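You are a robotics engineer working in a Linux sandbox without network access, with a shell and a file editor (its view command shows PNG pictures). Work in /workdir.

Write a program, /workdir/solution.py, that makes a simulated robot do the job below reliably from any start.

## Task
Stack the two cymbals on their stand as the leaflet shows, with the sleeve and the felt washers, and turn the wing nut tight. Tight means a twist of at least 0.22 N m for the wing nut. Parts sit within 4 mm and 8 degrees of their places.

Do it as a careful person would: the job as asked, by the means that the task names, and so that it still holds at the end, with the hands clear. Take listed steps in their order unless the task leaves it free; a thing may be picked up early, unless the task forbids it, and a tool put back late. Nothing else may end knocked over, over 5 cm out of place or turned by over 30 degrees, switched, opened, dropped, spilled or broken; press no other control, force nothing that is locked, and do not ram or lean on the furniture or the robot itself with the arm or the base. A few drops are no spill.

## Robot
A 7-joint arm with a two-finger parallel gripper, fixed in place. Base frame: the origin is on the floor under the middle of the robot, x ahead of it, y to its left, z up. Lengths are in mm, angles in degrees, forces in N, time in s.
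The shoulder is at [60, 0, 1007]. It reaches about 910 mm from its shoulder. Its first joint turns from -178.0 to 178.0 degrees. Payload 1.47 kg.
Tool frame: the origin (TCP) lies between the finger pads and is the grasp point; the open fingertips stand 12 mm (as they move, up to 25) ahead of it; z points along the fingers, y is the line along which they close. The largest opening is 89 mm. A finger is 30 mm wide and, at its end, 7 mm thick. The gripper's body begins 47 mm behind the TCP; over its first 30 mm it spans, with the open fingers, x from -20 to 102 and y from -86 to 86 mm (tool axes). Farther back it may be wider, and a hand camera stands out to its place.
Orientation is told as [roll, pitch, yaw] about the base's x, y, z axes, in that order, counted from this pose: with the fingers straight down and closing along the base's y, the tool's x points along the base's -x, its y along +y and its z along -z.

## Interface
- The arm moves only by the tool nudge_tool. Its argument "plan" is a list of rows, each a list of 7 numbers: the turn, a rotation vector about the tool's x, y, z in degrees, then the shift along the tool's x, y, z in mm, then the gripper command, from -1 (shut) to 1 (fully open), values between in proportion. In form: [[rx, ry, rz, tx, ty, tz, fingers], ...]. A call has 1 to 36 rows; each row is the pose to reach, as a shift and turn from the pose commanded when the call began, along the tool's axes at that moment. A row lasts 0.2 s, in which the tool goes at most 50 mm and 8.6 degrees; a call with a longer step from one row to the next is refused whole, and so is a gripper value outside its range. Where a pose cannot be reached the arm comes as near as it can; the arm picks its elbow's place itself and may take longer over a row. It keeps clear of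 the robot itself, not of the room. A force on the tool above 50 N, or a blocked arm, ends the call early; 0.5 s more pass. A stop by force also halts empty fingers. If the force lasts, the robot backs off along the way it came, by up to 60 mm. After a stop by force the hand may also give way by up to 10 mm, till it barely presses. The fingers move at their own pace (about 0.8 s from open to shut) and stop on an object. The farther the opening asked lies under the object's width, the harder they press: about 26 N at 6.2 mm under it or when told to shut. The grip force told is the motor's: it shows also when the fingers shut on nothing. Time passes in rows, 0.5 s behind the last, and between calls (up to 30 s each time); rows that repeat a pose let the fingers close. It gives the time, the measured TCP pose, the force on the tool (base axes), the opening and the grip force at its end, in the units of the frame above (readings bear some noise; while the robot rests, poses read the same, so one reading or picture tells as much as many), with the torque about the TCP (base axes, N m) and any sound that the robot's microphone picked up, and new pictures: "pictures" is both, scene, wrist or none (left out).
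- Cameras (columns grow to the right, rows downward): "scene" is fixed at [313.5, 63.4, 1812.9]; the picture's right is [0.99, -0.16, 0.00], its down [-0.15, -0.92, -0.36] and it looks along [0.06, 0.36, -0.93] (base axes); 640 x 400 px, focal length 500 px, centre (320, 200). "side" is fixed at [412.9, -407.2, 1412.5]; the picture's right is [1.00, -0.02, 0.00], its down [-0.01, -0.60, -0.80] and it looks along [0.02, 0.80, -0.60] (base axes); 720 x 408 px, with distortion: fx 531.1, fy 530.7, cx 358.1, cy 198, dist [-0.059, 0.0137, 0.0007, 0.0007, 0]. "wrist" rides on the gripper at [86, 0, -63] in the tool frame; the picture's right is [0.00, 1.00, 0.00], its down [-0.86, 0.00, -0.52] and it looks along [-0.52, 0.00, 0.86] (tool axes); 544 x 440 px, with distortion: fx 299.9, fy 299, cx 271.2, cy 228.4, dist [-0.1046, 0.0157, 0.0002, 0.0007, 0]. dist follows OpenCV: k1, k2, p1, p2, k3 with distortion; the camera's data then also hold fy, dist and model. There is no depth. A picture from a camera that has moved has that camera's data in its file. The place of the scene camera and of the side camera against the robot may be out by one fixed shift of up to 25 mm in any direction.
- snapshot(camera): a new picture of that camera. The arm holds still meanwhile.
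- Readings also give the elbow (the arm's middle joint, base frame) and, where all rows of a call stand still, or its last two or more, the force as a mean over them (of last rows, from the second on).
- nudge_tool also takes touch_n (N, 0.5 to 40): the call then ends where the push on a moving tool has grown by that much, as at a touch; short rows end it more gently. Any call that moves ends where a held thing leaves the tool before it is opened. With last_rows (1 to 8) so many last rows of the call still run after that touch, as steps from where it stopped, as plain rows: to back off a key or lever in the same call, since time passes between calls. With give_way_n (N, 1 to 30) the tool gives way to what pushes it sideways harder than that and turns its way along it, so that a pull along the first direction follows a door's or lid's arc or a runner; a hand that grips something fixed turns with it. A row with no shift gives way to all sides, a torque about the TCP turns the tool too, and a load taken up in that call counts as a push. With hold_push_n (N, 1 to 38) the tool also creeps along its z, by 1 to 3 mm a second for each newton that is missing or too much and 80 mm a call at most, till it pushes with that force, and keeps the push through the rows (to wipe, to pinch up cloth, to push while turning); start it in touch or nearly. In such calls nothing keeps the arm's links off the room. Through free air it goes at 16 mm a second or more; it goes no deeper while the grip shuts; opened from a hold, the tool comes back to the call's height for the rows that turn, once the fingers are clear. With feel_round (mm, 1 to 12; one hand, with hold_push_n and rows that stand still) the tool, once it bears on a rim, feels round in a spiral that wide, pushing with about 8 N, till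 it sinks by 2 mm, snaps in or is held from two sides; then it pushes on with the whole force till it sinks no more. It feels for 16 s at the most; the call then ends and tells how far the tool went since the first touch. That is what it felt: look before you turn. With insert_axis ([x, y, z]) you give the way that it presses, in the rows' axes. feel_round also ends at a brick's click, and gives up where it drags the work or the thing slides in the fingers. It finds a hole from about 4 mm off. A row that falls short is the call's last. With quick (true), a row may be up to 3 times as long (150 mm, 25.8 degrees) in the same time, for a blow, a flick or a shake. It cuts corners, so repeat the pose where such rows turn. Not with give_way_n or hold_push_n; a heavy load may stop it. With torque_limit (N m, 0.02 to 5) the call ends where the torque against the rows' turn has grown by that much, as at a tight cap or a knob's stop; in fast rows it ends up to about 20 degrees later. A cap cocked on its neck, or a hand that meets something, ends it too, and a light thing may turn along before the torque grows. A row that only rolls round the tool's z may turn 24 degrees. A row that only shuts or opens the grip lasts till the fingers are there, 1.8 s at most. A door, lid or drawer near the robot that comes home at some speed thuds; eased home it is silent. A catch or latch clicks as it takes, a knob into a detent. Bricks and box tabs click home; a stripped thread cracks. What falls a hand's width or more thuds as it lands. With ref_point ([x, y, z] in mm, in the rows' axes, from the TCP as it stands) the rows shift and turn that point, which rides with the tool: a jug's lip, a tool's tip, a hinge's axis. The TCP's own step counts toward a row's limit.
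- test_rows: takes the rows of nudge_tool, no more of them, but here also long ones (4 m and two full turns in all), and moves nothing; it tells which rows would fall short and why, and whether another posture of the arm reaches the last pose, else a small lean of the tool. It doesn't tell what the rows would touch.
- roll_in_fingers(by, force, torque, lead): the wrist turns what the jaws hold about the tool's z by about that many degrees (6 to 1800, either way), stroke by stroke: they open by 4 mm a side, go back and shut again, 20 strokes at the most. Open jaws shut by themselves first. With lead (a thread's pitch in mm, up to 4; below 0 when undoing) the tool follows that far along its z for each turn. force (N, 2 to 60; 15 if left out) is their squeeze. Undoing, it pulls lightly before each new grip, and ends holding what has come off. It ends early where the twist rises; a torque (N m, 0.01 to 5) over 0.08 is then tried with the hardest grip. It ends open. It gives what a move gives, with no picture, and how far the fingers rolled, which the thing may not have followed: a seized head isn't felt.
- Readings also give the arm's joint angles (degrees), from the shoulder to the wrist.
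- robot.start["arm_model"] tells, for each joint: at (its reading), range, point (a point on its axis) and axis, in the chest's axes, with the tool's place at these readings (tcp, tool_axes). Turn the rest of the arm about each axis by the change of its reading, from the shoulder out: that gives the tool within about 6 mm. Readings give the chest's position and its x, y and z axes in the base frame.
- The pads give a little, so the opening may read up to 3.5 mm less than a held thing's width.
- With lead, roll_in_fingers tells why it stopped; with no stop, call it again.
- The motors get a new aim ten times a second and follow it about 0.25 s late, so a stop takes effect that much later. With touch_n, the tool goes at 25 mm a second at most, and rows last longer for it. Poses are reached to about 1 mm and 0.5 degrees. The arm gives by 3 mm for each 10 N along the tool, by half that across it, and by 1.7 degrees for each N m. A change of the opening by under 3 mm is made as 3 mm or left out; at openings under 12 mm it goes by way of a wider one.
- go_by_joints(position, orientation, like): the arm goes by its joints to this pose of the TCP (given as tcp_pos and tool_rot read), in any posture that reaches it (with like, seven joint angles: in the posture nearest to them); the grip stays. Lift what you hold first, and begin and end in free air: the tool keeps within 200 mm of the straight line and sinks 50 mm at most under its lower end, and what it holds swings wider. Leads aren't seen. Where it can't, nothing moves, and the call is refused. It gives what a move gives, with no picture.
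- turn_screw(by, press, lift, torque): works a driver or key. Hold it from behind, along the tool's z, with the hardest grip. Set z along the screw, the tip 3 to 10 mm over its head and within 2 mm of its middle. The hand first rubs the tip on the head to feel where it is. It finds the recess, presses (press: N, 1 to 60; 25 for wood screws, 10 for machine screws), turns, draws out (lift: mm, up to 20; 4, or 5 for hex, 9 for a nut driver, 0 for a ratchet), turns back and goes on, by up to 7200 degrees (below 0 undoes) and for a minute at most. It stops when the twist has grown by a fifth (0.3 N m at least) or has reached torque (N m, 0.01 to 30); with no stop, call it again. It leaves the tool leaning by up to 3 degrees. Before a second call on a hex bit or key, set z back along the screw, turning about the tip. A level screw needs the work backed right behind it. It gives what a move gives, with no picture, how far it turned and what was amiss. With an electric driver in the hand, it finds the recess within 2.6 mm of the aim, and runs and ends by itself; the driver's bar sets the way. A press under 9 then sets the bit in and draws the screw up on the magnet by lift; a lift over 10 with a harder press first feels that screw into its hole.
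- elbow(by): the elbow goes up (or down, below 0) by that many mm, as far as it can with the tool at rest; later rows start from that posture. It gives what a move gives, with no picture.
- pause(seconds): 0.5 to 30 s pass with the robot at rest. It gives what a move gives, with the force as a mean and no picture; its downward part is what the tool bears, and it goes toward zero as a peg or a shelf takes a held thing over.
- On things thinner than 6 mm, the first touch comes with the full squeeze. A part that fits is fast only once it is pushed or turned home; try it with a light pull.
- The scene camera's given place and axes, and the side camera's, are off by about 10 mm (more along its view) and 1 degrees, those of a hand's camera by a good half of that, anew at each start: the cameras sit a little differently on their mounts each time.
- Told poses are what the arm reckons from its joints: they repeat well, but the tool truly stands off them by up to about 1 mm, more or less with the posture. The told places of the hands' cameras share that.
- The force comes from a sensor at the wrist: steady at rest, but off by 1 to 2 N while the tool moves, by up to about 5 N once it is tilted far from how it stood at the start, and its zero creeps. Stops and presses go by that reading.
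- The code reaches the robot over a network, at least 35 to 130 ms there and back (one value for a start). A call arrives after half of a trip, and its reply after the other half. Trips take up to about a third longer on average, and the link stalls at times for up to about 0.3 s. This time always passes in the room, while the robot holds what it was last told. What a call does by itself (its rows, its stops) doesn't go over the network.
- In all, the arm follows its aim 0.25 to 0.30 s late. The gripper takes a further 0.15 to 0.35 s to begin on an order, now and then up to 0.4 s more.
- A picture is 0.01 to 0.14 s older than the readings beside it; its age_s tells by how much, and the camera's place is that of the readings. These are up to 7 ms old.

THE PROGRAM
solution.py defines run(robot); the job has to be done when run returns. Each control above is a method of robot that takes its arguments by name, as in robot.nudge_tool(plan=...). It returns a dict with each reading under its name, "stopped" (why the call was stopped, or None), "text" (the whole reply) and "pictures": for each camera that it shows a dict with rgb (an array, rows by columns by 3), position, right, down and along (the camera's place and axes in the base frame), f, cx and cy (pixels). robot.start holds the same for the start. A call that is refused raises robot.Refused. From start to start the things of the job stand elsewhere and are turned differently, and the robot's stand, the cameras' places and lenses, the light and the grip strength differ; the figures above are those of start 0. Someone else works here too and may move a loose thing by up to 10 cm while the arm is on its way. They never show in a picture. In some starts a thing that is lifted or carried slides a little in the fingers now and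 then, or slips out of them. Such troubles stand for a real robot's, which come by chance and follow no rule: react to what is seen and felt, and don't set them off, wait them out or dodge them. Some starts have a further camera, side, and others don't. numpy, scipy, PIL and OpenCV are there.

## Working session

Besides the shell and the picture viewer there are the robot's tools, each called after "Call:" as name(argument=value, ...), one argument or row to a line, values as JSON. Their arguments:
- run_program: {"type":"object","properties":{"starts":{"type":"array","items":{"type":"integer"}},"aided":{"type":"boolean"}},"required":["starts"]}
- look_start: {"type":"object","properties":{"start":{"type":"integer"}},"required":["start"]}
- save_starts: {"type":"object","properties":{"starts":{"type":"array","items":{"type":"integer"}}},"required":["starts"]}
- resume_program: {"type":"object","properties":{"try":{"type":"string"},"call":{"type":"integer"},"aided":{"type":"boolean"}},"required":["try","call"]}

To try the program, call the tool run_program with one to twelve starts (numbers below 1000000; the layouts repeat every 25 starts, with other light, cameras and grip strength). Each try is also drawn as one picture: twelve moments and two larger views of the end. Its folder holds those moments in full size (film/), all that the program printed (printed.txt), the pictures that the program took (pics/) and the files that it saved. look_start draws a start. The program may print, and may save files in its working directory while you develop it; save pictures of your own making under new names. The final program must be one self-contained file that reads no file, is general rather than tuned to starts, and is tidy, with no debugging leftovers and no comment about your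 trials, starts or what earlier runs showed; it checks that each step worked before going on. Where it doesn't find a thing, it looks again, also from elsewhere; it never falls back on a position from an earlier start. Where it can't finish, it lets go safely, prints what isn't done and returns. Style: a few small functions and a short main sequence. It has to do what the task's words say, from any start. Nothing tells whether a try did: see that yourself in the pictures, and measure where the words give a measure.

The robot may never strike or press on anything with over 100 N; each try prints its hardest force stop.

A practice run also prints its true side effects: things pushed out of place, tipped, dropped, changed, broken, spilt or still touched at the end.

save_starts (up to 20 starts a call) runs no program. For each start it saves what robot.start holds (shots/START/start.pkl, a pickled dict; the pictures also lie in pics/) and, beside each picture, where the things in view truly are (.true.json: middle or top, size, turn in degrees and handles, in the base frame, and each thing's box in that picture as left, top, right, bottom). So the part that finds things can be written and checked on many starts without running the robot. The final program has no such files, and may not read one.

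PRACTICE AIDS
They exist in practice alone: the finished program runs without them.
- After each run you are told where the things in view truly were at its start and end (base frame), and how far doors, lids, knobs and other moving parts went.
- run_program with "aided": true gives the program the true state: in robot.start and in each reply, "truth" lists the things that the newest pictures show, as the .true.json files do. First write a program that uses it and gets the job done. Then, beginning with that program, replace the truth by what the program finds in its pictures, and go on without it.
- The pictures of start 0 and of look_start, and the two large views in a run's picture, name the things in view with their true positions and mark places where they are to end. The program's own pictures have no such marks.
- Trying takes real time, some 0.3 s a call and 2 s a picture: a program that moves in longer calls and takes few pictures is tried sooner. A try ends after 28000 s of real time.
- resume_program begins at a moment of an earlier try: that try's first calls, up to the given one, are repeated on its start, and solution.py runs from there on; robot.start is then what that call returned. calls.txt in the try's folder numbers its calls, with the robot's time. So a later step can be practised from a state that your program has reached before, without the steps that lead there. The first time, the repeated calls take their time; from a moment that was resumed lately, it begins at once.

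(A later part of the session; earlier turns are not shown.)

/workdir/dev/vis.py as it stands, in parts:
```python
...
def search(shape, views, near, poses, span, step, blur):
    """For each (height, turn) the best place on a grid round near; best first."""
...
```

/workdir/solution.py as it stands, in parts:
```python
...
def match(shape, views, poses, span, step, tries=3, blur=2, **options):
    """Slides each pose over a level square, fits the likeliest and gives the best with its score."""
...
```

```bash
cd /workdir; md5sum solution.py; ls runs/047_start1000 runs/047_start1000/film | tr '\n' ' '; echo; for d in runs/047_*; do echo "$(basename $d): notdone=$(grep -c 'Not done' $d/printed.txt) slips=$(grep -c 'left the tool' $d/printed.txt) missed=$(grep -c 'did not get' $d/printed.txt) notthere=$(grep -c 'not where' $d/printed.txt)"; done
python3 - <<'E'
import glob,re
out=[]
for f in sorted(glob.glob('/workdir/runs/04[346]_*/log.txt')):
    M=[float(re.search(r' M(\S+) ',l)[1]) for l in open(f) if re.match(r'  \d+ \d+s tighten',l)]
    if M: out.append((f.split('/')[-2][-3:],round(max(M),2)))
print('largest wrist twist while tightening (logged tries):',out)
E
```

```text
038508206967264799ffb136355eab7e  solution.py
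runs/047_start1000: calls.txt film film.png pics printed.txt solution.py  runs/047_start1000/film: 00_0s.png 01_29s.png 02_82s.png 03_126s.png 04_161s.png 05_228s.png 06_285s.png 07_400s.png 08_499s.png 09_621s.png 10_861s.png 11_938s.png 
047_start1000: notdone=0 slips=2 missed=0 notthere=2
047_start1001: notdone=0 slips=0 missed=0 notthere=1
047_start1002: notdone=0 slips=0 missed=0 notthere=0
047_start1003: notdone=0 slips=0 missed=4 notthere=1
047_start1004: notdone=0 slips=0 missed=0 notthere=0
047_start1005: notdone=0 slips=0 missed=2 notthere=0
047_start1006: notdone=0 slips=0 missed=2 notthere=0
047_start1007: notdone=0 slips=0 missed=2 notthere=0
047_start1008: notdone=0 slips=0 missed=1 notthere=1
047_start1009: notdone=0 slips=0 missed=0 notthere=0
047_start1010: notdone=0 slips=0 missed=0 notthere=0
047_start1011: notdone=0 slips=0 missed=0 notthere=0
largest wrist twist while tightening (logged tries): [('283', 0.64), ('284', 0.44), ('285', 0.41), ('286', 0.66), ('287', 0.4), ('288', 0.42), ('289', 0.42), ('290', 0.51), ('291', 0.66), ('292', 0.47), ('293', 0.4), ('294', 0.42), ('285', 0.52), ('295', 0.43), ('296', 0.42), ('297', 0.93), ('298', 0.52), ('299', 0.4), ('301', 0.47), ('302', 0.75), ('303', 0.42), ('304', 0.37), ('305', 0.43), ('303', 0.73)]
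```

View /workdir/runs/047_start1003/film.png

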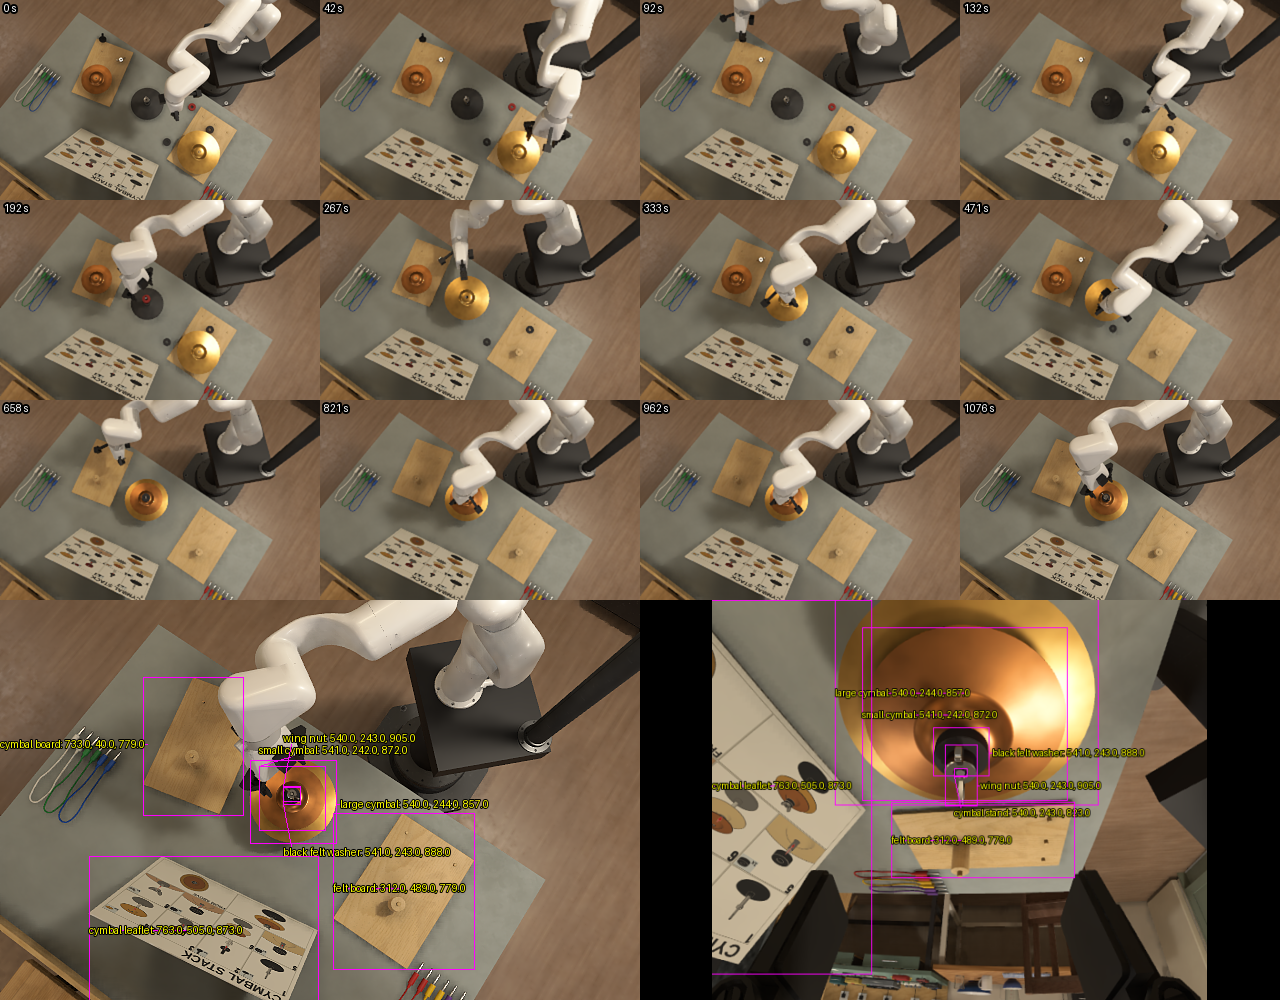

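```bash
cd /workdir; for r in 044_start297 044_start302 043_start286; do echo "== $r"; grep -E "^  [0-9]+ [0-9]+s (tighten|let_go)" runs/$r/log.txt | tail -16 | sed -e 's/  */ /g' -e 's/ J\[[^]]*\]//' -e 's/|.*//' -e 's/\[[^]]*\] tw/tw/' | cut -c1-170; done; grep -il "crack" runs/04*/log.txt runs/03[7-9]*/log.txt
```

```text
== 044_start297
 412 867s tighten tw[ 0 0 32] F[0.0, 0.4, -0.1] M0.24 w19.9/24.6 
 413 868s tighten tw[ 0 0 34] F[0.4, 0.7, -0.2] M0.22 w19.9/24.9 
 414 869s tighten tw[ 0 0 36] F[-0.6, 0.2, 0.6] M0.19 w19.9/25.1 
 415 870s tighten tw[ 0 0 38] F[-0.9, 0.1, 0.5] M0.21 w19.9/25.3 
 416 871s tighten tw[ 0 0 40] F[0.0, 0.4, -0.1] M0.14 w19.9/25.1 
 417 872s tighten tw[ 0 0 42] F[-0.1, 0.2, 0.1] M0.23 w19.9/24.8 
 418 873s tighten tw[ 0 0 44] F[0.9, 0.2, -0.3] M0.31 w19.9/24.6 
 419 874s tighten tw[ 0 0 46] F[-0.1, 0.2, -0.3] M0.21 w19.9/25.5 
 420 875s tighten tw[ 0 0 48] F[-0.7, 0.1, 0.0] M0.24 w19.9/24.9 
 421 876s tighten tw[ 0 0 50] F[-0.2, 0.7, -0.2] M0.29 w19.9/25.0 
 422 877s tighten tw[ 0 0 52] F[-0.4, 0.5, -0.1] M0.28 w19.9/25.3 
 423 878s tighten tw[ 0 0 54] F[0.4, 0.6, -0.3] M0.21 w19.9/24.6 
 424 879s tighten tw[ 0 0 56] F[-0.7, -0.4, 0.2] M0.4 w19.9/24.8 
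 425 880s tighten tw[ 0 0 57] F[0.2, -0.6, 0.0] M0.93 w20.4/25.1 
 426 882s let_go tw[ 0 0 59] F[-0.2, 0.4, -0.2] M0.0 w61.9/0.1 
 427 883s let_go tw[ 0 0 59] F[-0.2, 0.4, -0.3] M0.01 w61.9/0.1 
== 044_start302
 370 765s tighten tw[ 0 0 18] F[-0.6, -0.2, -0.6] M0.2 w20.0/20.6 
 371 766s tighten tw[ 0 0 20] F[-0.1, -0.3, -0.5] M0.19 w20.0/21.1 
 372 767s tighten tw[ 0 0 22] F[0.1, -0.4, -0.3] M0.33 w20.0/21.4 
 373 768s tighten tw[ 0 0 24] F[-0.4, -0.5, 0.1] M0.18 w20.0/20.5 
 374 769s tighten tw[ 0 0 26] F[0.0, -0.2, -0.4] M0.23 w20.0/21.0 
 375 770s tighten tw[ 0 0 28] F[-0.2, -0.3, -0.5] M0.27 w20.0/20.9 
 376 771s tighten tw[ 0 0 30] F[-0.6, -0.6, 0.0] M0.2 w20.0/20.7 
 377 772s tighten tw[ 0 0 32] F[-0.3, -0.2, -0.5] M0.2 w20.0/21.1 
 378 773s tighten tw[ 0 0 34] F[-0.8, -0.7, 0.0] M0.19 w20.0/21.2 
 379 774s tighten tw[ 0 0 36] F[-0.7, -0.2, -0.2] M0.18 w20.0/20.8 
 380 775s tighten tw[ 0 0 38] F[-0.1, -0.3, -0.5] M0.26 w20.0/21.1 
 381 776s tighten tw[ 0 0 40] F[-1.0, -0.4, 0.1] M0.2 w20.0/21.1 
 382 777s tighten tw[ 0 0 42] F[-0.4, -0.5, -0.1] M0.28 w20.0/21.1 
 383 778s tighten tw[ 0 0 43] F[0.1, -0.9, -0.5] M0.75 w20.4/21.1 
 384 780s let_go tw[ 1 0 44] F[-0.2, -0.4, -0.6] M0.01 w62.0/0.1 
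 385 781s let_go tw[ 1 0 44] F[-0.1, 0.0, -0.8] M0.01 w62.0/0.2 
== 043_start286
 415 854s tighten tw[ 0 0 27] F[0.1, 1.3, -0.2] M0.12 w19.5/27.9 
 416 855s tighten tw[ 0 0 29] F[0.2, 0.9, 0.0] M0.17 w19.5/27.7 
 417 856s tighten tw[ 0 0 31] F[-0.3, -0.9, 0.6] M0.12 w19.5/28.2 
 418 857s tighten tw[ 0 0 33] F[-0.6, -0.6, 1.1] M0.05 w19.5/28.0 
 419 858s tighten tw[ 0 0 35] F[-0.6, -0.5, 0.7] M0.3 w19.5/27.7 
 420 859s tighten tw[ 0 0 37] F[0.4, 0.9, 0.1] M0.09 w19.5/28.4 
 421 860s tighten tw[ 0 0 39] F[0.1, 0.1, -0.2] M0.26 w19.5/28.3 
 422 861s tighten tw[ 0 0 41] F[0.0, 0.1, 0.1] M0.24 w19.5/28.1 
 423 862s tighten tw[ 0 0 43] F[0.3, 0.1, 0.0] M0.19 w19.5/27.8 
 424 863s tighten tw[ 0 0 45] F[0.2, 0.5, 0.3] M0.15 w19.5/27.8 
 425 864s tighten tw[ 0 0 47] F[0.4, 0.8, 0.1] M0.37 w19.5/28.2 
 426 865s tighten tw[ 0 0 49] F[0.3, 0.6, 0.0] M0.24 w19.5/27.9 
 427 866s tighten tw[ 0 0 51] F[-0.8, -0.5, 0.5] M0.19 w19.5/28.3 
 428 867s tighten tw[ 0 0 52] F[0.4, 0.3, 0.2] M0.66 w20.1/27.8 
 429 869s let_go tw[ 0 0 53] F[0.0, 0.6, 0.2] M-0.01 w61.7/0.1 
 430 870s let_go tw[ 0 0 53] F[0.1, 0.6, -0.1] M-0.01 w61.7/0.0 
```

```bash
cd /workdir; python3 - <<'E'
import glob,re,numpy as np
for f in sorted(glob.glob('/workdir/runs/04[0346]_*/log.txt')):
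    L=[l for l in open(f) if re.match(r'  \d+ \d+s tighten',l)]
    if not L: continue
    M=[float(re.search(r' M(\S+) ',l)[1]) for l in L]; W=[float(re.search(r' w([\d.]+)/',l)[1]) for l in L]; G=float(re.search(r' w[\d.]+/([\d.]+)',L[-1])[1])
    T=[int(re.search(r'tw\[([^]]*)\]',l)[1].split()[2]) for l in L]
    S=[(m,w,t) for m,w,t in zip(M,W,T) if w<40]
    print(f.split('/')[-2][:3]+'/'+f.split('/')[-2][-3:],f'g{G:.0f} n{len(S)}',' '.join(f'{m:.2f}'[1:] if m>=0 else '-' for m,_,_ in S[-16:]),'w',S[-3][1],S[-1][1])
E
grep -E "^  [0-9]+ [0-9]+s (tighten|let_go)" runs/044_start304/log.txt | sed -e 's/  */ /g' -e 's/ J\[[^]]*\]//' -e 's/\[[^]]*\] tw/tw/' -e 's/F\[[^]]*\]//' -e 's/ hand.*//' | awk '{printf "%s %s %s %s %s; ", $1, $6, $7, $8, $9} END {print ""}' | cut -c1-3000
```

```text
040/266 g20 n39 - .01 - .15 .16 .14 .16 .20 .21 .22 .22 .29 .30 .37 .31 .46 w 19.5 20.0
040/272 g28 n67 .34 .18 .18 .21 .20 .26 .15 .19 .29 .25 .25 .27 .26 .22 .33 .49 w 20.2 20.2
040/273 g28 n41 - .11 .13 .13 .15 .19 .16 .22 .22 .23 .27 .30 .27 .34 .35 .41 w 19.5 19.5
040/274 g28 n27 .03 .01 .04 .00 .03 .00 .03 .01 .03 .00 .03 - - .04 .07 .50 w 19.6 19.6
040/275 g27 n63 .07 .15 .19 .17 .16 .24 .11 .16 .17 .14 .14 .16 .28 .24 .19 .62 w 19.6 20.1
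040/277 g28 n28 .03 .04 .04 .03 .04 .06 .03 .05 .03 .00 .04 .03 .03 .08 .09 .45 w 19.6 19.6
040/278 g28 n28 .00 .04 .01 - .00 .04 .00 .04 .01 .03 .01 .05 .02 - .39 .40 w 19.6 19.6
040/279 g28 n47 .09 .25 .04 .09 .08 .05 .05 .15 .05 .15 .08 .05 .14 .07 .09 .54 w 19.5 20.1
040/280 g28 n40 - - .12 .11 .12 .14 .15 .20 .17 .19 .24 .20 .26 .30 .32 .38 w 19.5 19.5
040/281 g28 n33 .02 .00 .03 - .05 .00 .04 .01 - .03 .14 .21 .30 .20 .21 .57 w 19.5 20.0
040/282 g28 n29 .05 .02 .05 .02 .05 .03 .03 .03 .06 .02 .06 .02 - .22 .29 .51 w 19.5 19.5
043/283 g28 n55 .25 .15 .17 .18 .21 .17 .17 .20 .26 .27 .23 .19 .24 .22 .36 .64 w 19.9 19.9
043/284 g28 n42 .02 .03 .31 .27 .24 .27 .24 .30 .32 .36 .18 .23 .15 .27 .23 .44 w 20.0 20.0
043/285 g28 n31 .03 .00 .04 .00 .04 .00 .02 .00 .04 .00 - .24 .31 .29 .28 .41 w 19.7 19.7
043/286 g28 n74 .16 .23 .12 .17 .12 .05 .30 .09 .26 .24 .19 .15 .37 .24 .19 .66 w 19.5 20.1
043/287 g28 n30 .00 .03 - .03 .00 .03 .00 .00 .00 .04 .01 - .18 .20 .36 .40 w 19.6 20.0
043/288 g28 n34 - .02 - .01 - .01 - - .18 .22 .26 .28 .30 .34 .21 .42 w 19.6 19.6
043/289 g28 n35 - - .01 - .02 - - .21 .25 .31 .31 .33 .34 .08 .12 .42 w 19.6 19.6
043/290 g21 n30 .02 .05 .02 .05 .02 .05 .03 .05 .03 .08 .06 - .24 .21 .21 .51 w 19.6 20.0
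043/291 g23 n58 .19 .24 .20 .23 .18 .24 .20 .19 .25 .24 .12 .17 .24 .21 .20 .66 w 20.0 20.3
043/292 g27 n39 .05 .01 .05 .03 - .16 .20 .26 .33 .24 .36 .36 .33 .32 .39 .47 w 20.0 20.0
043/293 g24 n27 .03 .02 .04 .00 .04 .01 .04 .01 .04 .02 .04 .02 .05 .00 .06 .40 w 19.3 19.6
043/294 g28 n53 .12 .11 .11 .13 .18 .14 .19 .20 .26 .23 .29 .33 .32 .36 .36 .42 w 19.5 19.5
044/285 g28 n53 - .08 .16 .15 .17 .15 .22 .13 .24 .28 .29 .34 .26 .38 .33 .52 w 19.7 19.7
044/295 g28 n27 .03 .01 .04 .01 .04 .00 .04 .00 - - .05 .02 .03 - .10 .43 w 19.6 19.6
044/296 g28 n31 .04 .02 .05 .00 .05 .01 .03 .02 .06 .00 .08 - - .30 .27 .42 w 19.5 19.5
044/297 g25 n46 .22 .23 .24 .22 .19 .21 .14 .23 .31 .21 .24 .29 .28 .21 .40 .93 w 19.9 20.4
044/298 g28 n28 .01 .03 .02 .04 .02 - .01 .04 .01 .05 .01 .04 .01 .00 .29 .52 w 19.5 19.9
044/299 g28 n31 .02 - .02 - - - .03 - .02 - - .23 .25 .31 .28 .40 w 19.5 19.5
044/301 g21 n27 .03 - .03 - .03 .01 .02 .01 .01 - .04 .00 .05 .00 .25 .47 w 19.2 20.0
044/302 g21 n45 .12 .13 .20 .19 .33 .18 .23 .27 .20 .20 .19 .18 .26 .20 .28 .75 w 20.0 20.4
044/303 g28 n37 .04 .00 .04 .00 - .16 .18 .19 .26 .20 .23 .25 .32 .32 .34 .42 w 19.4 19.4
044/304 g28 n35 - - .02 - .01 - - .06 .12 .20 .20 .21 .25 .22 .28 .37 w 19.5 19.5
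044/305 g28 n38 .01 .03 .00 - .18 .21 .13 .18 .20 .25 .31 .29 .27 .18 .23 .43 w 19.8 19.8
046/303 g28 n42 .16 .17 .24 .24 .28 .30 .28 .38 .27 .37 .23 .18 .23 .11 .31 .73 w 19.4 20.2
82 0] M0.02 w27.3/0.0 |; 83 0] M0.01 w27.3/0.0 |; 118 0] M0.0 w47.1/0.1 |; 119 0] M0.01 w47.1/0.1 |; 154 28] M0.06 w14.1/0.2 |; 155 25] M0.01 w14.1/0.0 |; 192 0] M0.0 w46.8/0.0 |; 193 0] M0.0 w46.8/0.0 |; 230 31] M-0.01 w14.1/0.2 |; 231 28] M0.01 w14.1/0.0 |; 270 0] M0.01 w46.8/0.1 |; 271 0] M0.0 w46.8/0.0 |; 299 0 110] M0.01 w61.5/0.0; 300 0 110] M0.0 w61.5/0.0; 307 0 -69] M0.0 w62.4/0.1; 308 0 -69] M0.0 w62.4/0.0; 309 0 -69] M0.0 w62.4/0.1; 310 0 -69] M-0.02 w20.7/27.9; 311 0 90] M0.03 w20.7/28.1; 312 0 90] M0.0 w62.4/0.2; 313 0 -90] M0.0 w62.4/0.1; 314 0 -90] M0.0 w62.4/0.0; 315 0 -90] M-0.01 w20.7/27.7; 316 0 90] M0.02 w20.7/27.9; 317 0 90] M-0.01 w61.5/0.1; 318 0 -90] M0.0 w61.5/0.1; 319 0 -90] M-0.01 w61.5/0.1; 320 0 -90] M0.0 w20.7/28.1; 321 0 90] M0.03 w20.7/28.4; 322 -1 90] M0.0 w61.5/0.0; 323 0 -90] M-0.01 w61.5/0.1; 324 0 -90] M-0.01 w61.5/0.1; 325 0 -90] M-0.01 w20.7/27.5; 326 0 90] M0.02 w20.7/28.1; 327 0 90] M0.0 w62.4/0.1; 328 0 -90] M-0.01 w62.4/0.1; 329 0 -90] M0.0 w62.4/0.0; 330 0 -90] M0.0 w20.7/28.0; 331 0 90] M0.03 w20.7/27.7; 332 0 90] M-0.01 w62.4/0.1; 333 0 -90] M-0.01 w62.4/0.1; 334 0 -90] M0.0 w62.4/0.1; 335 0 -90] M-0.01 w20.7/28.0; 336 0 90] M-0.04 w20.7/28.0; 337 0 90] M-0.02 w62.4/0.1; 338 0 -90] M-0.01 w62.4/0.0; 339 0 -90] M-0.01 w62.4/0.1; 340 0 -90] M-0.01 w20.7/28.1; 341 0 90] M0.02 w20.7/27.8; 342 0 90] M-0.01 w62.1/0.0; 343 0 -90] M-0.01 w62.1/0.1; 344 0 -90] M-0.01 w62.1/0.0; 345 0 -90] M0.0 w20.7/28.3; 346 1 90] M0.0 w20.7/27.9; 347 1 90] M0.0 w62.4/0.0; 348 0 -90] M-0.01 w62.4/0.1; 349 0 -90] M-0.01 w62.4/0.1; 350 0 -90] M-0.03 w20.7/28.0; 351 0 90] M-0.01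 w20.7/27.9; 352 0 90] M0.0 w62.4/0.1; 353 0 -90] M-0.01 w62.4/0.0; 354 0 -90] M0.0 w62.4/0.0; 355 0 -90] M-0.03 w20.7/27.7; 356 0 90] M-0.05 w19.5/27.9; 357 0 90] M-0.02 w61.5/0.1; 358 0 -90] M-0.02 w61.5/0.2; 359 0 -90] M-0.02 w61.5/0.0; 360 0 -90] M-0.03 w19.5/28.0; 361 0 90] M0.02 w19.2/27.9; 362 0 90] M-0.02 w62.1/0.0; 363 0 -90] M0.0 w62.1/0.1; 364 0 -90] M-0.01 w62.1/0.0; 365 0 -90] M-0.01 w19.5/27.7; 366 0 90] M0.01 w19.5/28.0; 367 0 90] M0.0 w62.1/0.1; 368 0 -90] M-0.02 w62.1/0.1; 369 0 -90] M-0.02 w62.1/0.0; 370 0 -90] M-0.03 w19.5/28.3; 371 1 -16] M-0.1 w19.5/27.5; 372 1 -15] M0.06 w19.5/27.8; 373 1 -13] M0.12 w19.5/27.8; 374 1 -11] M0.2 w19.5/27.9; 375 1 -9] M0.2 w19.5/28.2; 376 1 -7] M0.21 w19.5/28.2; 377 1 -5] M0.25 w19.5/27.8; 378 1 -3] M0.22 w19.5/28.3; 379 1 -1] M0.28 w19.5/28.0; 380 1] M0.37 w19.5/27.6 |; 381 2] M-0.01 w62.4/0.1 |; 382 2] M-0.01 w62.4/0.1 |; 
```

Call:
run_program(
  starts=[1012,1013,1014,1015,1016,1017,1018,1019,1020,1021,1022,1023],
)

```text
start 1012: the program ran to its end; ended at 1238 s after 567 calls; force stops 0; side effects: none; picture: runs/048_start1012/film.png
truly, at the start (base frame, mm): cymbal stand middle [595.0, 343.0, 823.0], turned -54.0 degrees; cymbal sleeve middle [811.0, -77.0, 766.0], turned -114.0 degrees; red felt washer middle [331.0, 390.0, 755.0], turned -134.0 degrees; large cymbal middle [420.0, 576.0, 800.0], turned -45.0 degrees; black felt washer middle [219.0, 606.0, 746.0], turned 91.0 degrees; small cymbal middle [831.0, 145.0, 801.0], turned -39.0 degrees; black felt washer middle [410.0, 386.0, 746.0], turned 90.0 degrees; wing nut middle [709.0, 66.0, 761.0], turned 141.0 degrees; felt board middle [389.0, 545.0, 779.0], turned -45.0 degrees
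truly, at the end (base frame, mm): cymbal stand middle [595.0, 343.0, 823.0], turned -54.0 degrees; cymbal sleeve middle [595.0, 344.0, 867.0], turned -84.0 degrees; red felt washer middle [596.0, 344.0, 861.0], turned -161.0 degrees; large cymbal middle [595.0, 344.0, 857.0], turned -54.0 degrees; black felt washer middle [595.0, 345.0, 874.0], turned 46.0 degrees; small cymbal middle [595.0, 345.0, 872.0], turned 1.0 degrees; black felt washer middle [594.0, 345.0, 888.0], turned -14.0 degrees; wing nut middle [595.0, 343.0, 905.0], turned -3.0 degrees; cymbal board middle [797.0, 102.0, 779.0], turned -39.0 degrees; felt board middle [389.0, 545.0, 779.0], turned -45.0 degrees; cymbal leaflet middle [871.0, 582.0, 873.0], turned -44.0 degrees
wing nut: the fingers did not get the wing nut
wing nut: the arm did not arrive (stopped in row 9: the held thing left the tool; the commanded pose is now the measured one)
wing nut: the wing nut was not where it was expected
wing nut: the fingers did not get the wing nut

start 1013: the program ran to its end; ended at 890 s after 405 calls; force stops 0; side effects: none; picture: runs/048_start1013/film.png
truly, at the start (base frame, mm): cymbal stand middle [590.0, 407.0, 823.0], turned -43.0 degrees; cymbal sleeve middle [626.0, 242.0, 762.0], turned 1.0 degrees; red felt washer middle [301.0, 469.0, 755.0], turned 82.0 degrees; large cymbal middle [372.0, 676.0, 800.0], turned -44.0 degrees; black felt washer middle [227.0, 696.0, 751.0], turned 2.0 degrees; small cymbal middle [843.0, 250.0, 801.0], turned -43.0 degrees; black felt washer middle [428.0, 530.0, 746.0], turned -102.0 degrees; wing nut middle [713.0, 67.0, 755.0], turned 91.0 degrees
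truly, at the end (base frame, mm): cymbal stand middle [590.0, 407.0, 823.0], turned -44.0 degrees; cymbal sleeve middle [590.0, 408.0, 867.0], turned 15.0 degrees; red felt washer middle [590.0, 407.0, 861.0], turned 61.0 degrees; large cymbal middle [590.0, 408.0, 857.0], turned -56.0 degrees; black felt washer middle [590.0, 409.0, 874.0], turned -83.0 degrees; small cymbal middle [590.0, 409.0, 872.0], turned -9.0 degrees; black felt washer middle [590.0, 409.0, 888.0], turned -128.0 degrees; wing nut middle [590.0, 407.0, 905.0], turned -151.0 degrees; cymbal board middle [806.0, 210.0, 779.0], turned -43.0 degrees; cymbal leaflet middle [799.0, 671.0, 873.0], turned -51.0 degrees; felt board middle [341.0, 643.0, 779.0], turned -44.0 degrees

start 1014: the program ran to its end; ended at 824 s after 384 calls; force stops 0; side effects: none; picture: runs/048_start1014/film.png
truly, at the start (base frame, mm): cymbal stand middle [514.0, 278.0, 823.0], turned -29.0 degrees; cymbal sleeve middle [708.0, -132.0, 766.0], turned 54.0 degrees; red felt washer middle [468.0, 529.0, 753.0], turned -175.0 degrees; large cymbal middle [326.0, 533.0, 800.0], turned -39.0 degrees; black felt washer middle [203.0, 389.0, 755.0], turned -74.0 degrees; small cymbal middle [772.0, 110.0, 801.0], turned -44.0 degrees; black felt washer middle [112.0, 604.0, 746.0], turned -149.0 degrees; wing nut middle [629.0, 168.0, 752.0], turned -123.0 degrees; felt board middle [297.0, 498.0, 779.0], turned -39.0 degrees
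truly, at the end (base frame, mm): cymbal stand middle [515.0, 279.0, 823.0], turned -29.0 degrees; cymbal sleeve middle [515.0, 278.0, 867.0], turned 98.0 degrees; red felt washer middle [516.0, 278.0, 861.0], turned 77.0 degrees; large cymbal middle [515.0, 278.0, 857.0], turned -59.0 degrees; black felt washer middle [515.0, 279.0, 874.0], turned -104.0 degrees; small cymbal middle [515.0, 279.0, 872.0], turned 10.0 degrees; black felt washer middle [515.0, 279.0, 887.0], turned 166.0 degrees; wing nut middle [515.0, 279.0, 905.0], turned -72.0 degrees; cymbal board middle [734.0, 71.0, 779.0], turned -44.0 degrees; cymbal leaflet middle [782.0, 541.0, 873.0], turned -32.0 degrees; felt board middle [297.0, 498.0, 779.0], turned -39.0 degrees

start 1015: the program ran to its end; ended at 1015 s after 486 calls; force stops 0; side effects: none; picture: runs/048_start1015/film.png
truly, at the start (base frame, mm): cymbal stand middle [476.0, 302.0, 823.0], turned -53.0 degrees; cymbal sleeve middle [787.0, -28.0, 766.0], turned 170.0 degrees; red felt washer middle [218.0, 673.0, 746.0], turned -101.0 degrees; large cymbal middle [314.0, 541.0, 800.0], turned -45.0 degrees; black felt washer middle [338.0, 376.0, 746.0], turned 18.0 degrees; small cymbal middle [756.0, 129.0, 801.0], turned -40.0 degrees; black felt washer middle [247.0, 432.0, 755.0], turned 73.0 degrees; wing nut middle [530.0, 27.0, 752.0], turned 147.0 degrees
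truly, at the end (base frame, mm): cymbal stand middle [476.0, 302.0, 823.0], turned -54.0 degrees; cymbal sleeve middle [476.0, 302.0, 867.0], turned -123.0 degrees; red felt washer middle [477.0, 302.0, 861.0], turned -140.0 degrees; large cymbal middle [476.0, 301.0, 857.0], turned -63.0 degrees; black felt washer middle [476.0, 301.0, 874.0], turned -65.0 degrees; small cymbal middle [476.0, 302.0, 872.0], turned 18.0 degrees; black felt washer middle [476.0, 302.0, 888.0], turned 28.0 degrees; wing nut middle [476.0, 302.0, 905.0], turned 61.0 degrees; cymbal board middle [721.0, 87.0, 779.0], turned -40.0 degrees; felt board middle [283.0, 509.0, 779.0], turned -45.0 degrees; cymbal leaflet middle [762.0, 562.0, 873.0], turned -57.0 degrees
sleeve: the fingers did not get the sleeve
sleeve: the sleeve was not where it was expected

start 1016: the program ran to its end; ended at 818 s after 383 calls; force stops 0; side effects: none; picture: runs/048_start1016/film.png
truly, at the start (base frame, mm): cymbal stand middle [626.0, 304.0, 823.0], turned -38.0 degrees; cymbal sleeve middle [751.0, -56.0, 762.0], turned 37.0 degrees; red felt washer middle [382.0, 403.0, 755.0], turned 94.0 degrees; large cymbal middle [419.0, 559.0, 800.0], turned -46.0 degrees; black felt washer middle [217.0, 492.0, 755.0], turned 8.0 degrees; small cymbal middle [855.0, 166.0, 801.0], turned -45.0 degrees; black felt washer middle [199.0, 584.0, 746.0], turned 66.0 degrees; wing nut middle [810.0, 251.0, 761.0], turned 60.0 degrees; felt board middle [387.0, 527.0, 779.0], turned -46.0 degrees
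truly, at the end (base frame, mm): cymbal stand middle [626.0, 304.0, 823.0], turned -39.0 degrees; cymbal sleeve middle [626.0, 304.0, 867.0], turned 67.0 degrees; red felt washer middle [626.0, 304.0, 861.0], turned 65.0 degrees; large cymbal middle [626.0, 304.0, 857.0], turned -60.0 degrees; black felt washer middle [625.0, 305.0, 874.0], turned -39.0 degrees; small cymbal middle [625.0, 305.0, 872.0], turned -15.0 degrees; black felt washer middle [626.0, 305.0, 888.0], turned 21.0 degrees; wing nut middle [626.0, 304.0, 905.0], turned -133.0 degrees; cymbal board middle [816.0, 127.0, 779.0], turned -45.0 degrees; cymbal leaflet middle [869.0, 599.0, 873.0], turned -30.0 degrees; felt board middle [387.0, 527.0, 779.0], turned -46.0 degrees

start 1017: the program ran to its end; ended at 876 s after 445 calls; force stops 0; side effects: none; picture: runs/048_start1017/film.png
truly, at the start (base frame, mm): cymbal stand middle [405.0, 369.0, 823.0], turned -32.0 degrees; cymbal sleeve middle [559.0, 249.0, 767.0], turned 131.0 degrees; red felt washer middle [-2.0, 602.0, 746.0], turned -14.0 degrees; large cymbal middle [238.0, 594.0, 800.0], turned -45.0 degrees; black felt washer middle [141.0, 508.0, 755.0], turned -150.0 degrees; small cymbal middle [674.0, 209.0, 801.0], turned -33.0 degrees; black felt washer middle [95.0, 615.0, 752.0], turned -71.0 degrees; wing nut middle [545.0, 121.0, 761.0], turned -113.0 degrees; felt board middle [206.0, 562.0, 779.0], turned -45.0 degrees; cymbal board middle [645.0, 163.0, 779.0], turned -33.0 degrees; cymbal leaflet middle [669.0, 623.0, 873.0], turned -48.0 degrees
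truly, at the end (base frame, mm): cymbal stand middle [405.0, 369.0, 823.0], turned -32.0 degrees; cymbal sleeve middle [405.0, 369.0, 867.0], turned 159.0 degrees; red felt washer middle [406.0, 369.0, 861.0], turned -59.0 degrees; large cymbal middle [406.0, 369.0, 857.0], turned -44.0 degrees; black felt washer middle [406.0, 369.0, 888.0], turned -179.0 degrees; small cymbal middle [406.0, 369.0, 872.0], turned 25.0 degrees; black felt washer middle [406.0, 369.0, 874.0], turned -158.0 degrees; wing nut middle [405.0, 369.0, 905.0], turned 38.0 degrees; cymbal board middle [643.0, 163.0, 779.0], turned -33.0 degrees; felt board middle [206.0, 563.0, 779.0], turned -45.0 degrees; cymbal leaflet middle [669.0, 623.0, 873.0], turned -48.0 degrees

start 1018: the program ran to its end; ended at 1195 s after 592 calls; force stops 0; side effects: none; picture: runs/048_start1018/film.png
truly, at the start (base frame, mm): cymbal stand middle [557.0, 294.0, 823.0], turned -19.0 degrees; cymbal sleeve middle [732.0, -90.0, 771.0], turned 111.0 degrees; red felt washer middle [334.0, 359.0, 755.0], turned -173.0 degrees; large cymbal middle [385.0, 541.0, 800.0], turned -45.0 degrees; black felt washer middle [148.0, 524.0, 746.0], turned -148.0 degrees; small cymbal middle [822.0, 111.0, 801.0], turned -47.0 degrees; black felt washer middle [506.0, 474.0, 746.0], turned -133.0 degrees; wing nut middle [866.0, -29.0, 749.0], turned -121.0 degrees
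truly, at the end (base frame, mm): cymbal stand middle [557.0, 294.0, 823.0], turned -19.0 degrees; cymbal sleeve middle [557.0, 295.0, 867.0], turned 144.0 degrees; red felt washer middle [557.0, 296.0, 861.0], turned 136.0 degrees; large cymbal middle [558.0, 296.0, 857.0], turned -79.0 degrees; black felt washer middle [557.0, 296.0, 888.0], turned 164.0 degrees; small cymbal middle [557.0, 296.0, 872.0], turned -8.0 degrees; black felt washer middle [557.0, 296.0, 874.0], turned -78.0 degrees; wing nut middle [557.0, 294.0, 905.0], turned -139.0 degrees; cymbal leaflet middle [818.0, 496.0, 873.0], turned -51.0 degrees; cymbal board middle [782.0, 73.0, 779.0], turned -47.0 degrees; felt board middle [354.0, 510.0, 779.0], turned -45.0 degrees
red felt: the fingers did not get the red felt
red felt: the fingers did not get the red felt
wing nut: the arm did not arrive (stopped in row 23: the held thing left the tool; the commanded pose is now the measured one)
wing nut: the wing nut was not where it was expected
wing nut: the fingers did not get the wing nut
wing nut: the wing nut was not where it was expected
wing nut: the wing nut was not where it was expected

start 1019: the program ran to its end; ended at 808 s after 393 calls; force stops 0; side effects: none; picture: runs/048_start1019/film.png
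truly, at the start (base frame, mm): cymbal stand middle [463.0, 311.0, 823.0], turned -73.0 degrees; cymbal sleeve middle [741.0, -45.0, 762.0], turned 151.0 degrees; red felt washer middle [333.0, 447.0, 746.0], turned 159.0 degrees; large cymbal middle [279.0, 576.0, 800.0], turned -45.0 degrees; black felt washer middle [122.0, 636.0, 746.0], turned -30.0 degrees; small cymbal middle [719.0, 148.0, 801.0], turned -47.0 degrees; black felt washer middle [248.0, 418.0, 755.0], turned -64.0 degrees; wing nut middle [697.0, 33.0, 761.0], turned 33.0 degrees; felt board middle [247.0, 545.0, 779.0], turned -45.0 degrees
truly, at the end (base frame, mm): cymbal stand middle [464.0, 311.0, 823.0], turned -73.0 degrees; cymbal sleeve middle [464.0, 311.0, 867.0], turned -167.0 degrees; red felt washer middle [464.0, 311.0, 861.0], turned 56.0 degrees; large cymbal middle [465.0, 311.0, 857.0], turned -47.0 degrees; black felt washer middle [464.0, 311.0, 887.0], turned -73.0 degrees; small cymbal middle [463.0, 311.0, 872.0], turned 7.0 degrees; black felt washer middle [463.0, 311.0, 874.0], turned -91.0 degrees; wing nut middle [464.0, 311.0, 905.0], turned 110.0 degrees; cymbal board middle [680.0, 110.0, 779.0], turned -47.0 degrees; cymbal leaflet middle [706.0, 593.0, 873.0], turned -29.0 degrees; felt board middle [247.0, 545.0, 779.0], turned -45.0 degrees

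start 1020: the program ran to its end; ended at 905 s after 445 calls; force stops 0; side effects: none; picture: runs/048_start1020/film.png
truly, at the start (base frame, mm): cymbal stand middle [503.0, 364.0, 823.0], turned -41.0 degrees; cymbal sleeve middle [670.0, 97.0, 771.0], turned 86.0 degrees; red felt washer middle [257.0, 370.0, 746.0], turned 175.0 degrees; large cymbal middle [288.0, 595.0, 800.0], turned -48.0 degrees; black felt washer middle [139.0, 495.0, 755.0], turned -135.0 degrees; small cymbal middle [768.0, 182.0, 801.0], turned -42.0 degrees; black felt washer middle [236.0, 473.0, 755.0], turned 67.0 degrees; wing nut middle [746.0, 83.0, 761.0], turned -70.0 degrees; felt board middle [254.0, 565.0, 779.0], turned -48.0 degrees
truly, at the end (base frame, mm): cymbal stand middle [503.0, 364.0, 823.0], turned -42.0 degrees; cymbal sleeve middle [503.0, 363.0, 867.0], turned 121.0 degrees; red felt washer middle [503.0, 363.0, 861.0], turned 157.0 degrees; large cymbal middle [503.0, 363.0, 857.0], turned -80.0 degrees; black felt washer middle [502.0, 363.0, 874.0], turned 116.0 degrees; small cymbal middle [502.0, 363.0, 872.0], turned -3.0 degrees; black felt washer middle [502.0, 363.0, 888.0], turned 44.0 degrees; wing nut middle [503.0, 364.0, 905.0], turned 151.0 degrees; cymbal leaflet middle [729.0, 605.0, 873.0], turned -35.0 degrees; cymbal board middle [731.0, 141.0, 779.0], turned -42.0 degrees; felt board middle [254.0, 565.0, 779.0], turned -48.0 degrees
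first black felt: the fingers did not get the first black felt
first black felt: the fingers did not get the first black felt
first black felt: the fingers did not get the first black felt

start 1021: the program ran to its end; ended at 810 s after 391 calls; force stops 0; side effects: none; picture: runs/048_start1021/film.png
truly, at the start (base frame, mm): cymbal stand middle [521.0, 336.0, 823.0], turned -77.0 degrees; cymbal sleeve middle [647.0, 183.0, 767.0], turned 31.0 degrees; red felt washer middle [274.0, 400.0, 755.0], turned -129.0 degrees; large cymbal middle [367.0, 572.0, 800.0], turned -44.0 degrees; black felt washer middle [163.0, 595.0, 746.0], turned -84.0 degrees; small cymbal middle [780.0, 145.0, 801.0], turned -45.0 degrees; black felt washer middle [380.0, 412.0, 751.0], turned 131.0 degrees; wing nut middle [706.0, -43.0, 761.0], turned 147.0 degrees; felt board middle [336.0, 540.0, 779.0], turned -44.0 degrees
truly, at the end (base frame, mm): cymbal stand middle [521.0, 336.0, 823.0], turned -77.0 degrees; cymbal sleeve middle [521.0, 336.0, 867.0], turned 55.0 degrees; red felt washer middle [521.0, 335.0, 861.0], turned -155.0 degrees; large cymbal middle [521.0, 335.0, 857.0], turned -56.0 degrees; black felt washer middle [522.0, 336.0, 887.0], turned -125.0 degrees; small cymbal middle [521.0, 335.0, 872.0], turned -7.0 degrees; black felt washer middle [522.0, 335.0, 874.0], turned 25.0 degrees; wing nut middle [521.0, 336.0, 905.0], turned -70.0 degrees; cymbal leaflet middle [771.0, 576.0, 873.0], turned -58.0 degrees; cymbal board middle [741.0, 106.0, 779.0], turned -45.0 degrees; felt board middle [336.0, 540.0, 779.0], turned -44.0 degrees

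start 1022: the program ran to its end; ended at 826 s after 386 calls; force stops 0; side effects: none; picture: runs/048_start1022/film.png
truly, at the start (base frame, mm): cymbal stand middle [578.0, 304.0, 823.0], turned -37.0 degrees; cymbal sleeve middle [689.0, 105.0, 771.0], turned -4.0 degrees; red felt washer middle [270.0, 426.0, 755.0], turned -45.0 degrees; large cymbal middle [385.0, 541.0, 800.0], turned -45.0 degrees; black felt washer middle [352.0, 317.0, 746.0], turned 70.0 degrees; small cymbal middle [820.0, 111.0, 801.0], turned -59.0 degrees; black felt washer middle [384.0, 380.0, 752.0], turned 158.0 degrees; wing nut middle [743.0, -71.0, 753.0], turned 171.0 degrees; felt board middle [353.0, 509.0, 779.0], turned -45.0 degrees; cymbal board middle [772.0, 84.0, 779.0], turned -59.0 degrees
truly, at the end (base frame, mm): cymbal stand middle [577.0, 304.0, 823.0], turned -37.0 degrees; cymbal sleeve middle [577.0, 304.0, 867.0], turned 10.0 degrees; red felt washer middle [577.0, 304.0, 861.0], turned -75.0 degrees; large cymbal middle [578.0, 304.0, 857.0], turned -74.0 degrees; black felt washer middle [577.0, 303.0, 888.0], turned 4.0 degrees; small cymbal middle [577.0, 303.0, 872.0], turned -23.0 degrees; black felt washer middle [576.0, 304.0, 874.0], turned 73.0 degrees; wing nut middle [577.0, 304.0, 905.0], turned -5.0 degrees; cymbal board middle [773.0, 84.0, 779.0], turned -59.0 degrees; cymbal leaflet middle [832.0, 566.0, 873.0], turned -34.0 degrees; felt board middle [353.0, 509.0, 779.0], turned -45.0 degrees

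start 1023: the program ran to its end; ended at 819 s after 409 calls; force stops 0; side effects: none; picture: runs/048_start1023/film.png
truly, at the start (base frame, mm): cymbal stand middle [524.0, 261.0, 823.0], turned -58.0 degrees; cymbal sleeve middle [670.0, -51.0, 771.0], turned -33.0 degrees; red felt washer middle [233.0, 363.0, 755.0], turned -62.0 degrees; large cymbal middle [353.0, 506.0, 800.0], turned -44.0 degrees; black felt washer middle [186.0, 565.0, 746.0], turned 74.0 degrees; small cymbal middle [801.0, 65.0, 801.0], turned -44.0 degrees; black felt washer middle [287.0, 289.0, 753.0], turned 16.0 degrees; wing nut middle [728.0, 201.0, 752.0], turned -47.0 degrees; felt board middle [322.0, 473.0, 779.0], turned -44.0 degrees
truly, at the end (base frame, mm): cymbal stand middle [524.0, 261.0, 823.0], turned -59.0 degrees; cymbal sleeve middle [524.0, 261.0, 867.0], turned -5.0 degrees; red felt washer middle [523.0, 261.0, 861.0], turned -109.0 degrees; large cymbal middle [524.0, 261.0, 857.0], turned -61.0 degrees; black felt washer middle [524.0, 261.0, 887.0], turned 20.0 degrees; small cymbal middle [523.0, 260.0, 872.0], turned 10.0 degrees; black felt washer middle [524.0, 261.0, 874.0], turned -17.0 degrees; wing nut middle [524.0, 261.0, 905.0], turned 97.0 degrees; cymbal board middle [763.0, 25.0, 779.0], turned -44.0 degrees; cymbal leaflet middle [808.0, 492.0, 873.0], turned -61.0 degrees; felt board middle [322.0, 473.0, 779.0], turned -44.0 degrees
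```

```bash
cd /workdir; md5sum solution.py runs/047_start1000/solution.py runs/048_start1023/solution.py; n=0; for k in 'Not done' 'left the tool' 'did not get' 'not where'; do echo "$k: $(grep -l "$k" runs/04[78]_*/printed.txt | wc -l) tries, $(cat runs/04[78]_*/printed.txt | grep -c "$k") times"; done
python3 - <<'E'
import cv2,glob,numpy as np
ims=[]
for d in sorted(glob.glob('/workdir/runs/048_*')):
    im=cv2.resize(cv2.imread(d+'/film.png')[600:,710:1210],(330,264),interpolation=cv2.INTER_AREA); cv2.putText(im,d[-4:],(5,20),0,.7,(255,255,255),2); ims.append(im)
cv2.imwrite('/workdir/dev/ends.png',np.vstack([np.hstack(ims[i:i+4]) for i in range(0,12,4)]))
E
```

```text
038508206967264799ffb136355eab7e  solution.py
038508206967264799ffb136355eab7e  runs/047_start1000/solution.py
038508206967264799ffb136355eab7e  runs/048_start1023/solution.py
Not done: 0 tries, 0 times
left the tool: 3 tries, 4 times
did not get: 9 tries, 20 times
not where: 7 tries, 10 times
```

View /workdir/dev/ends.png

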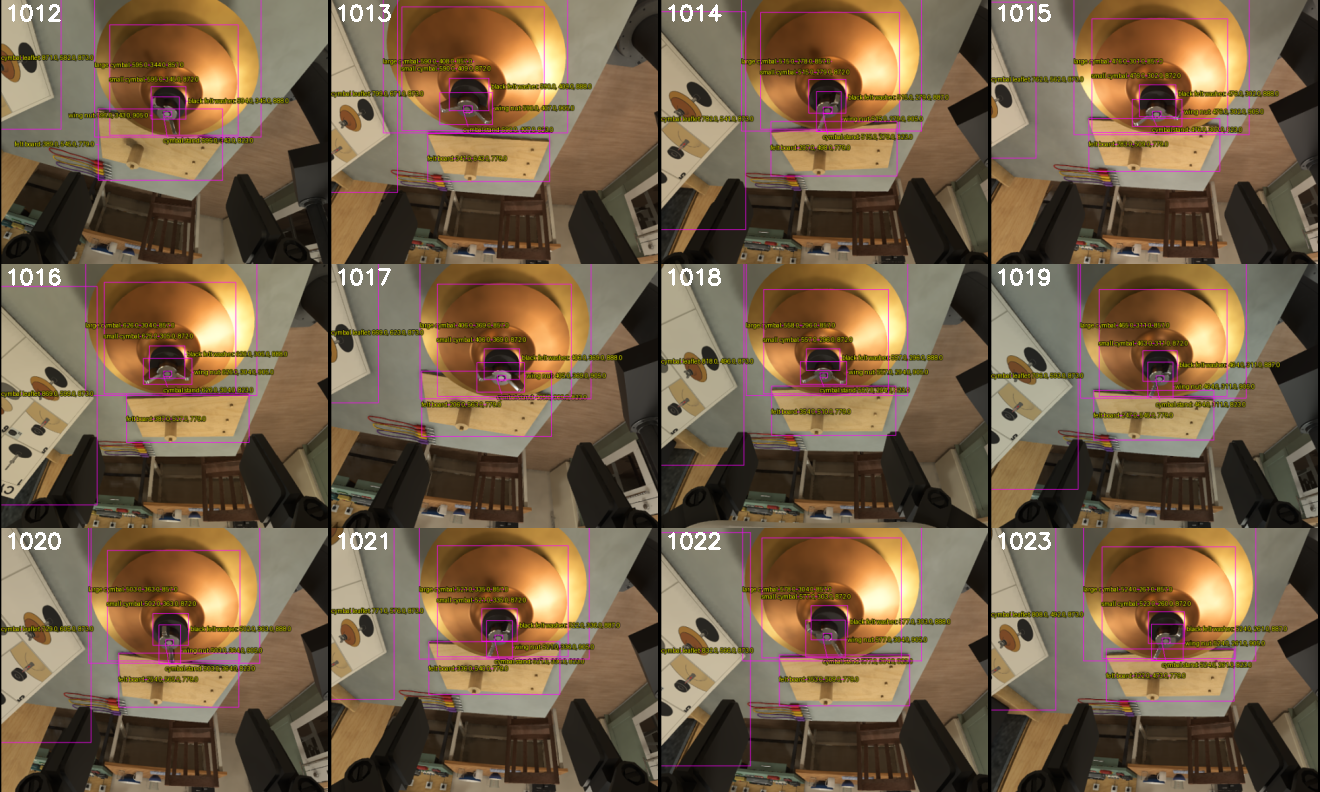

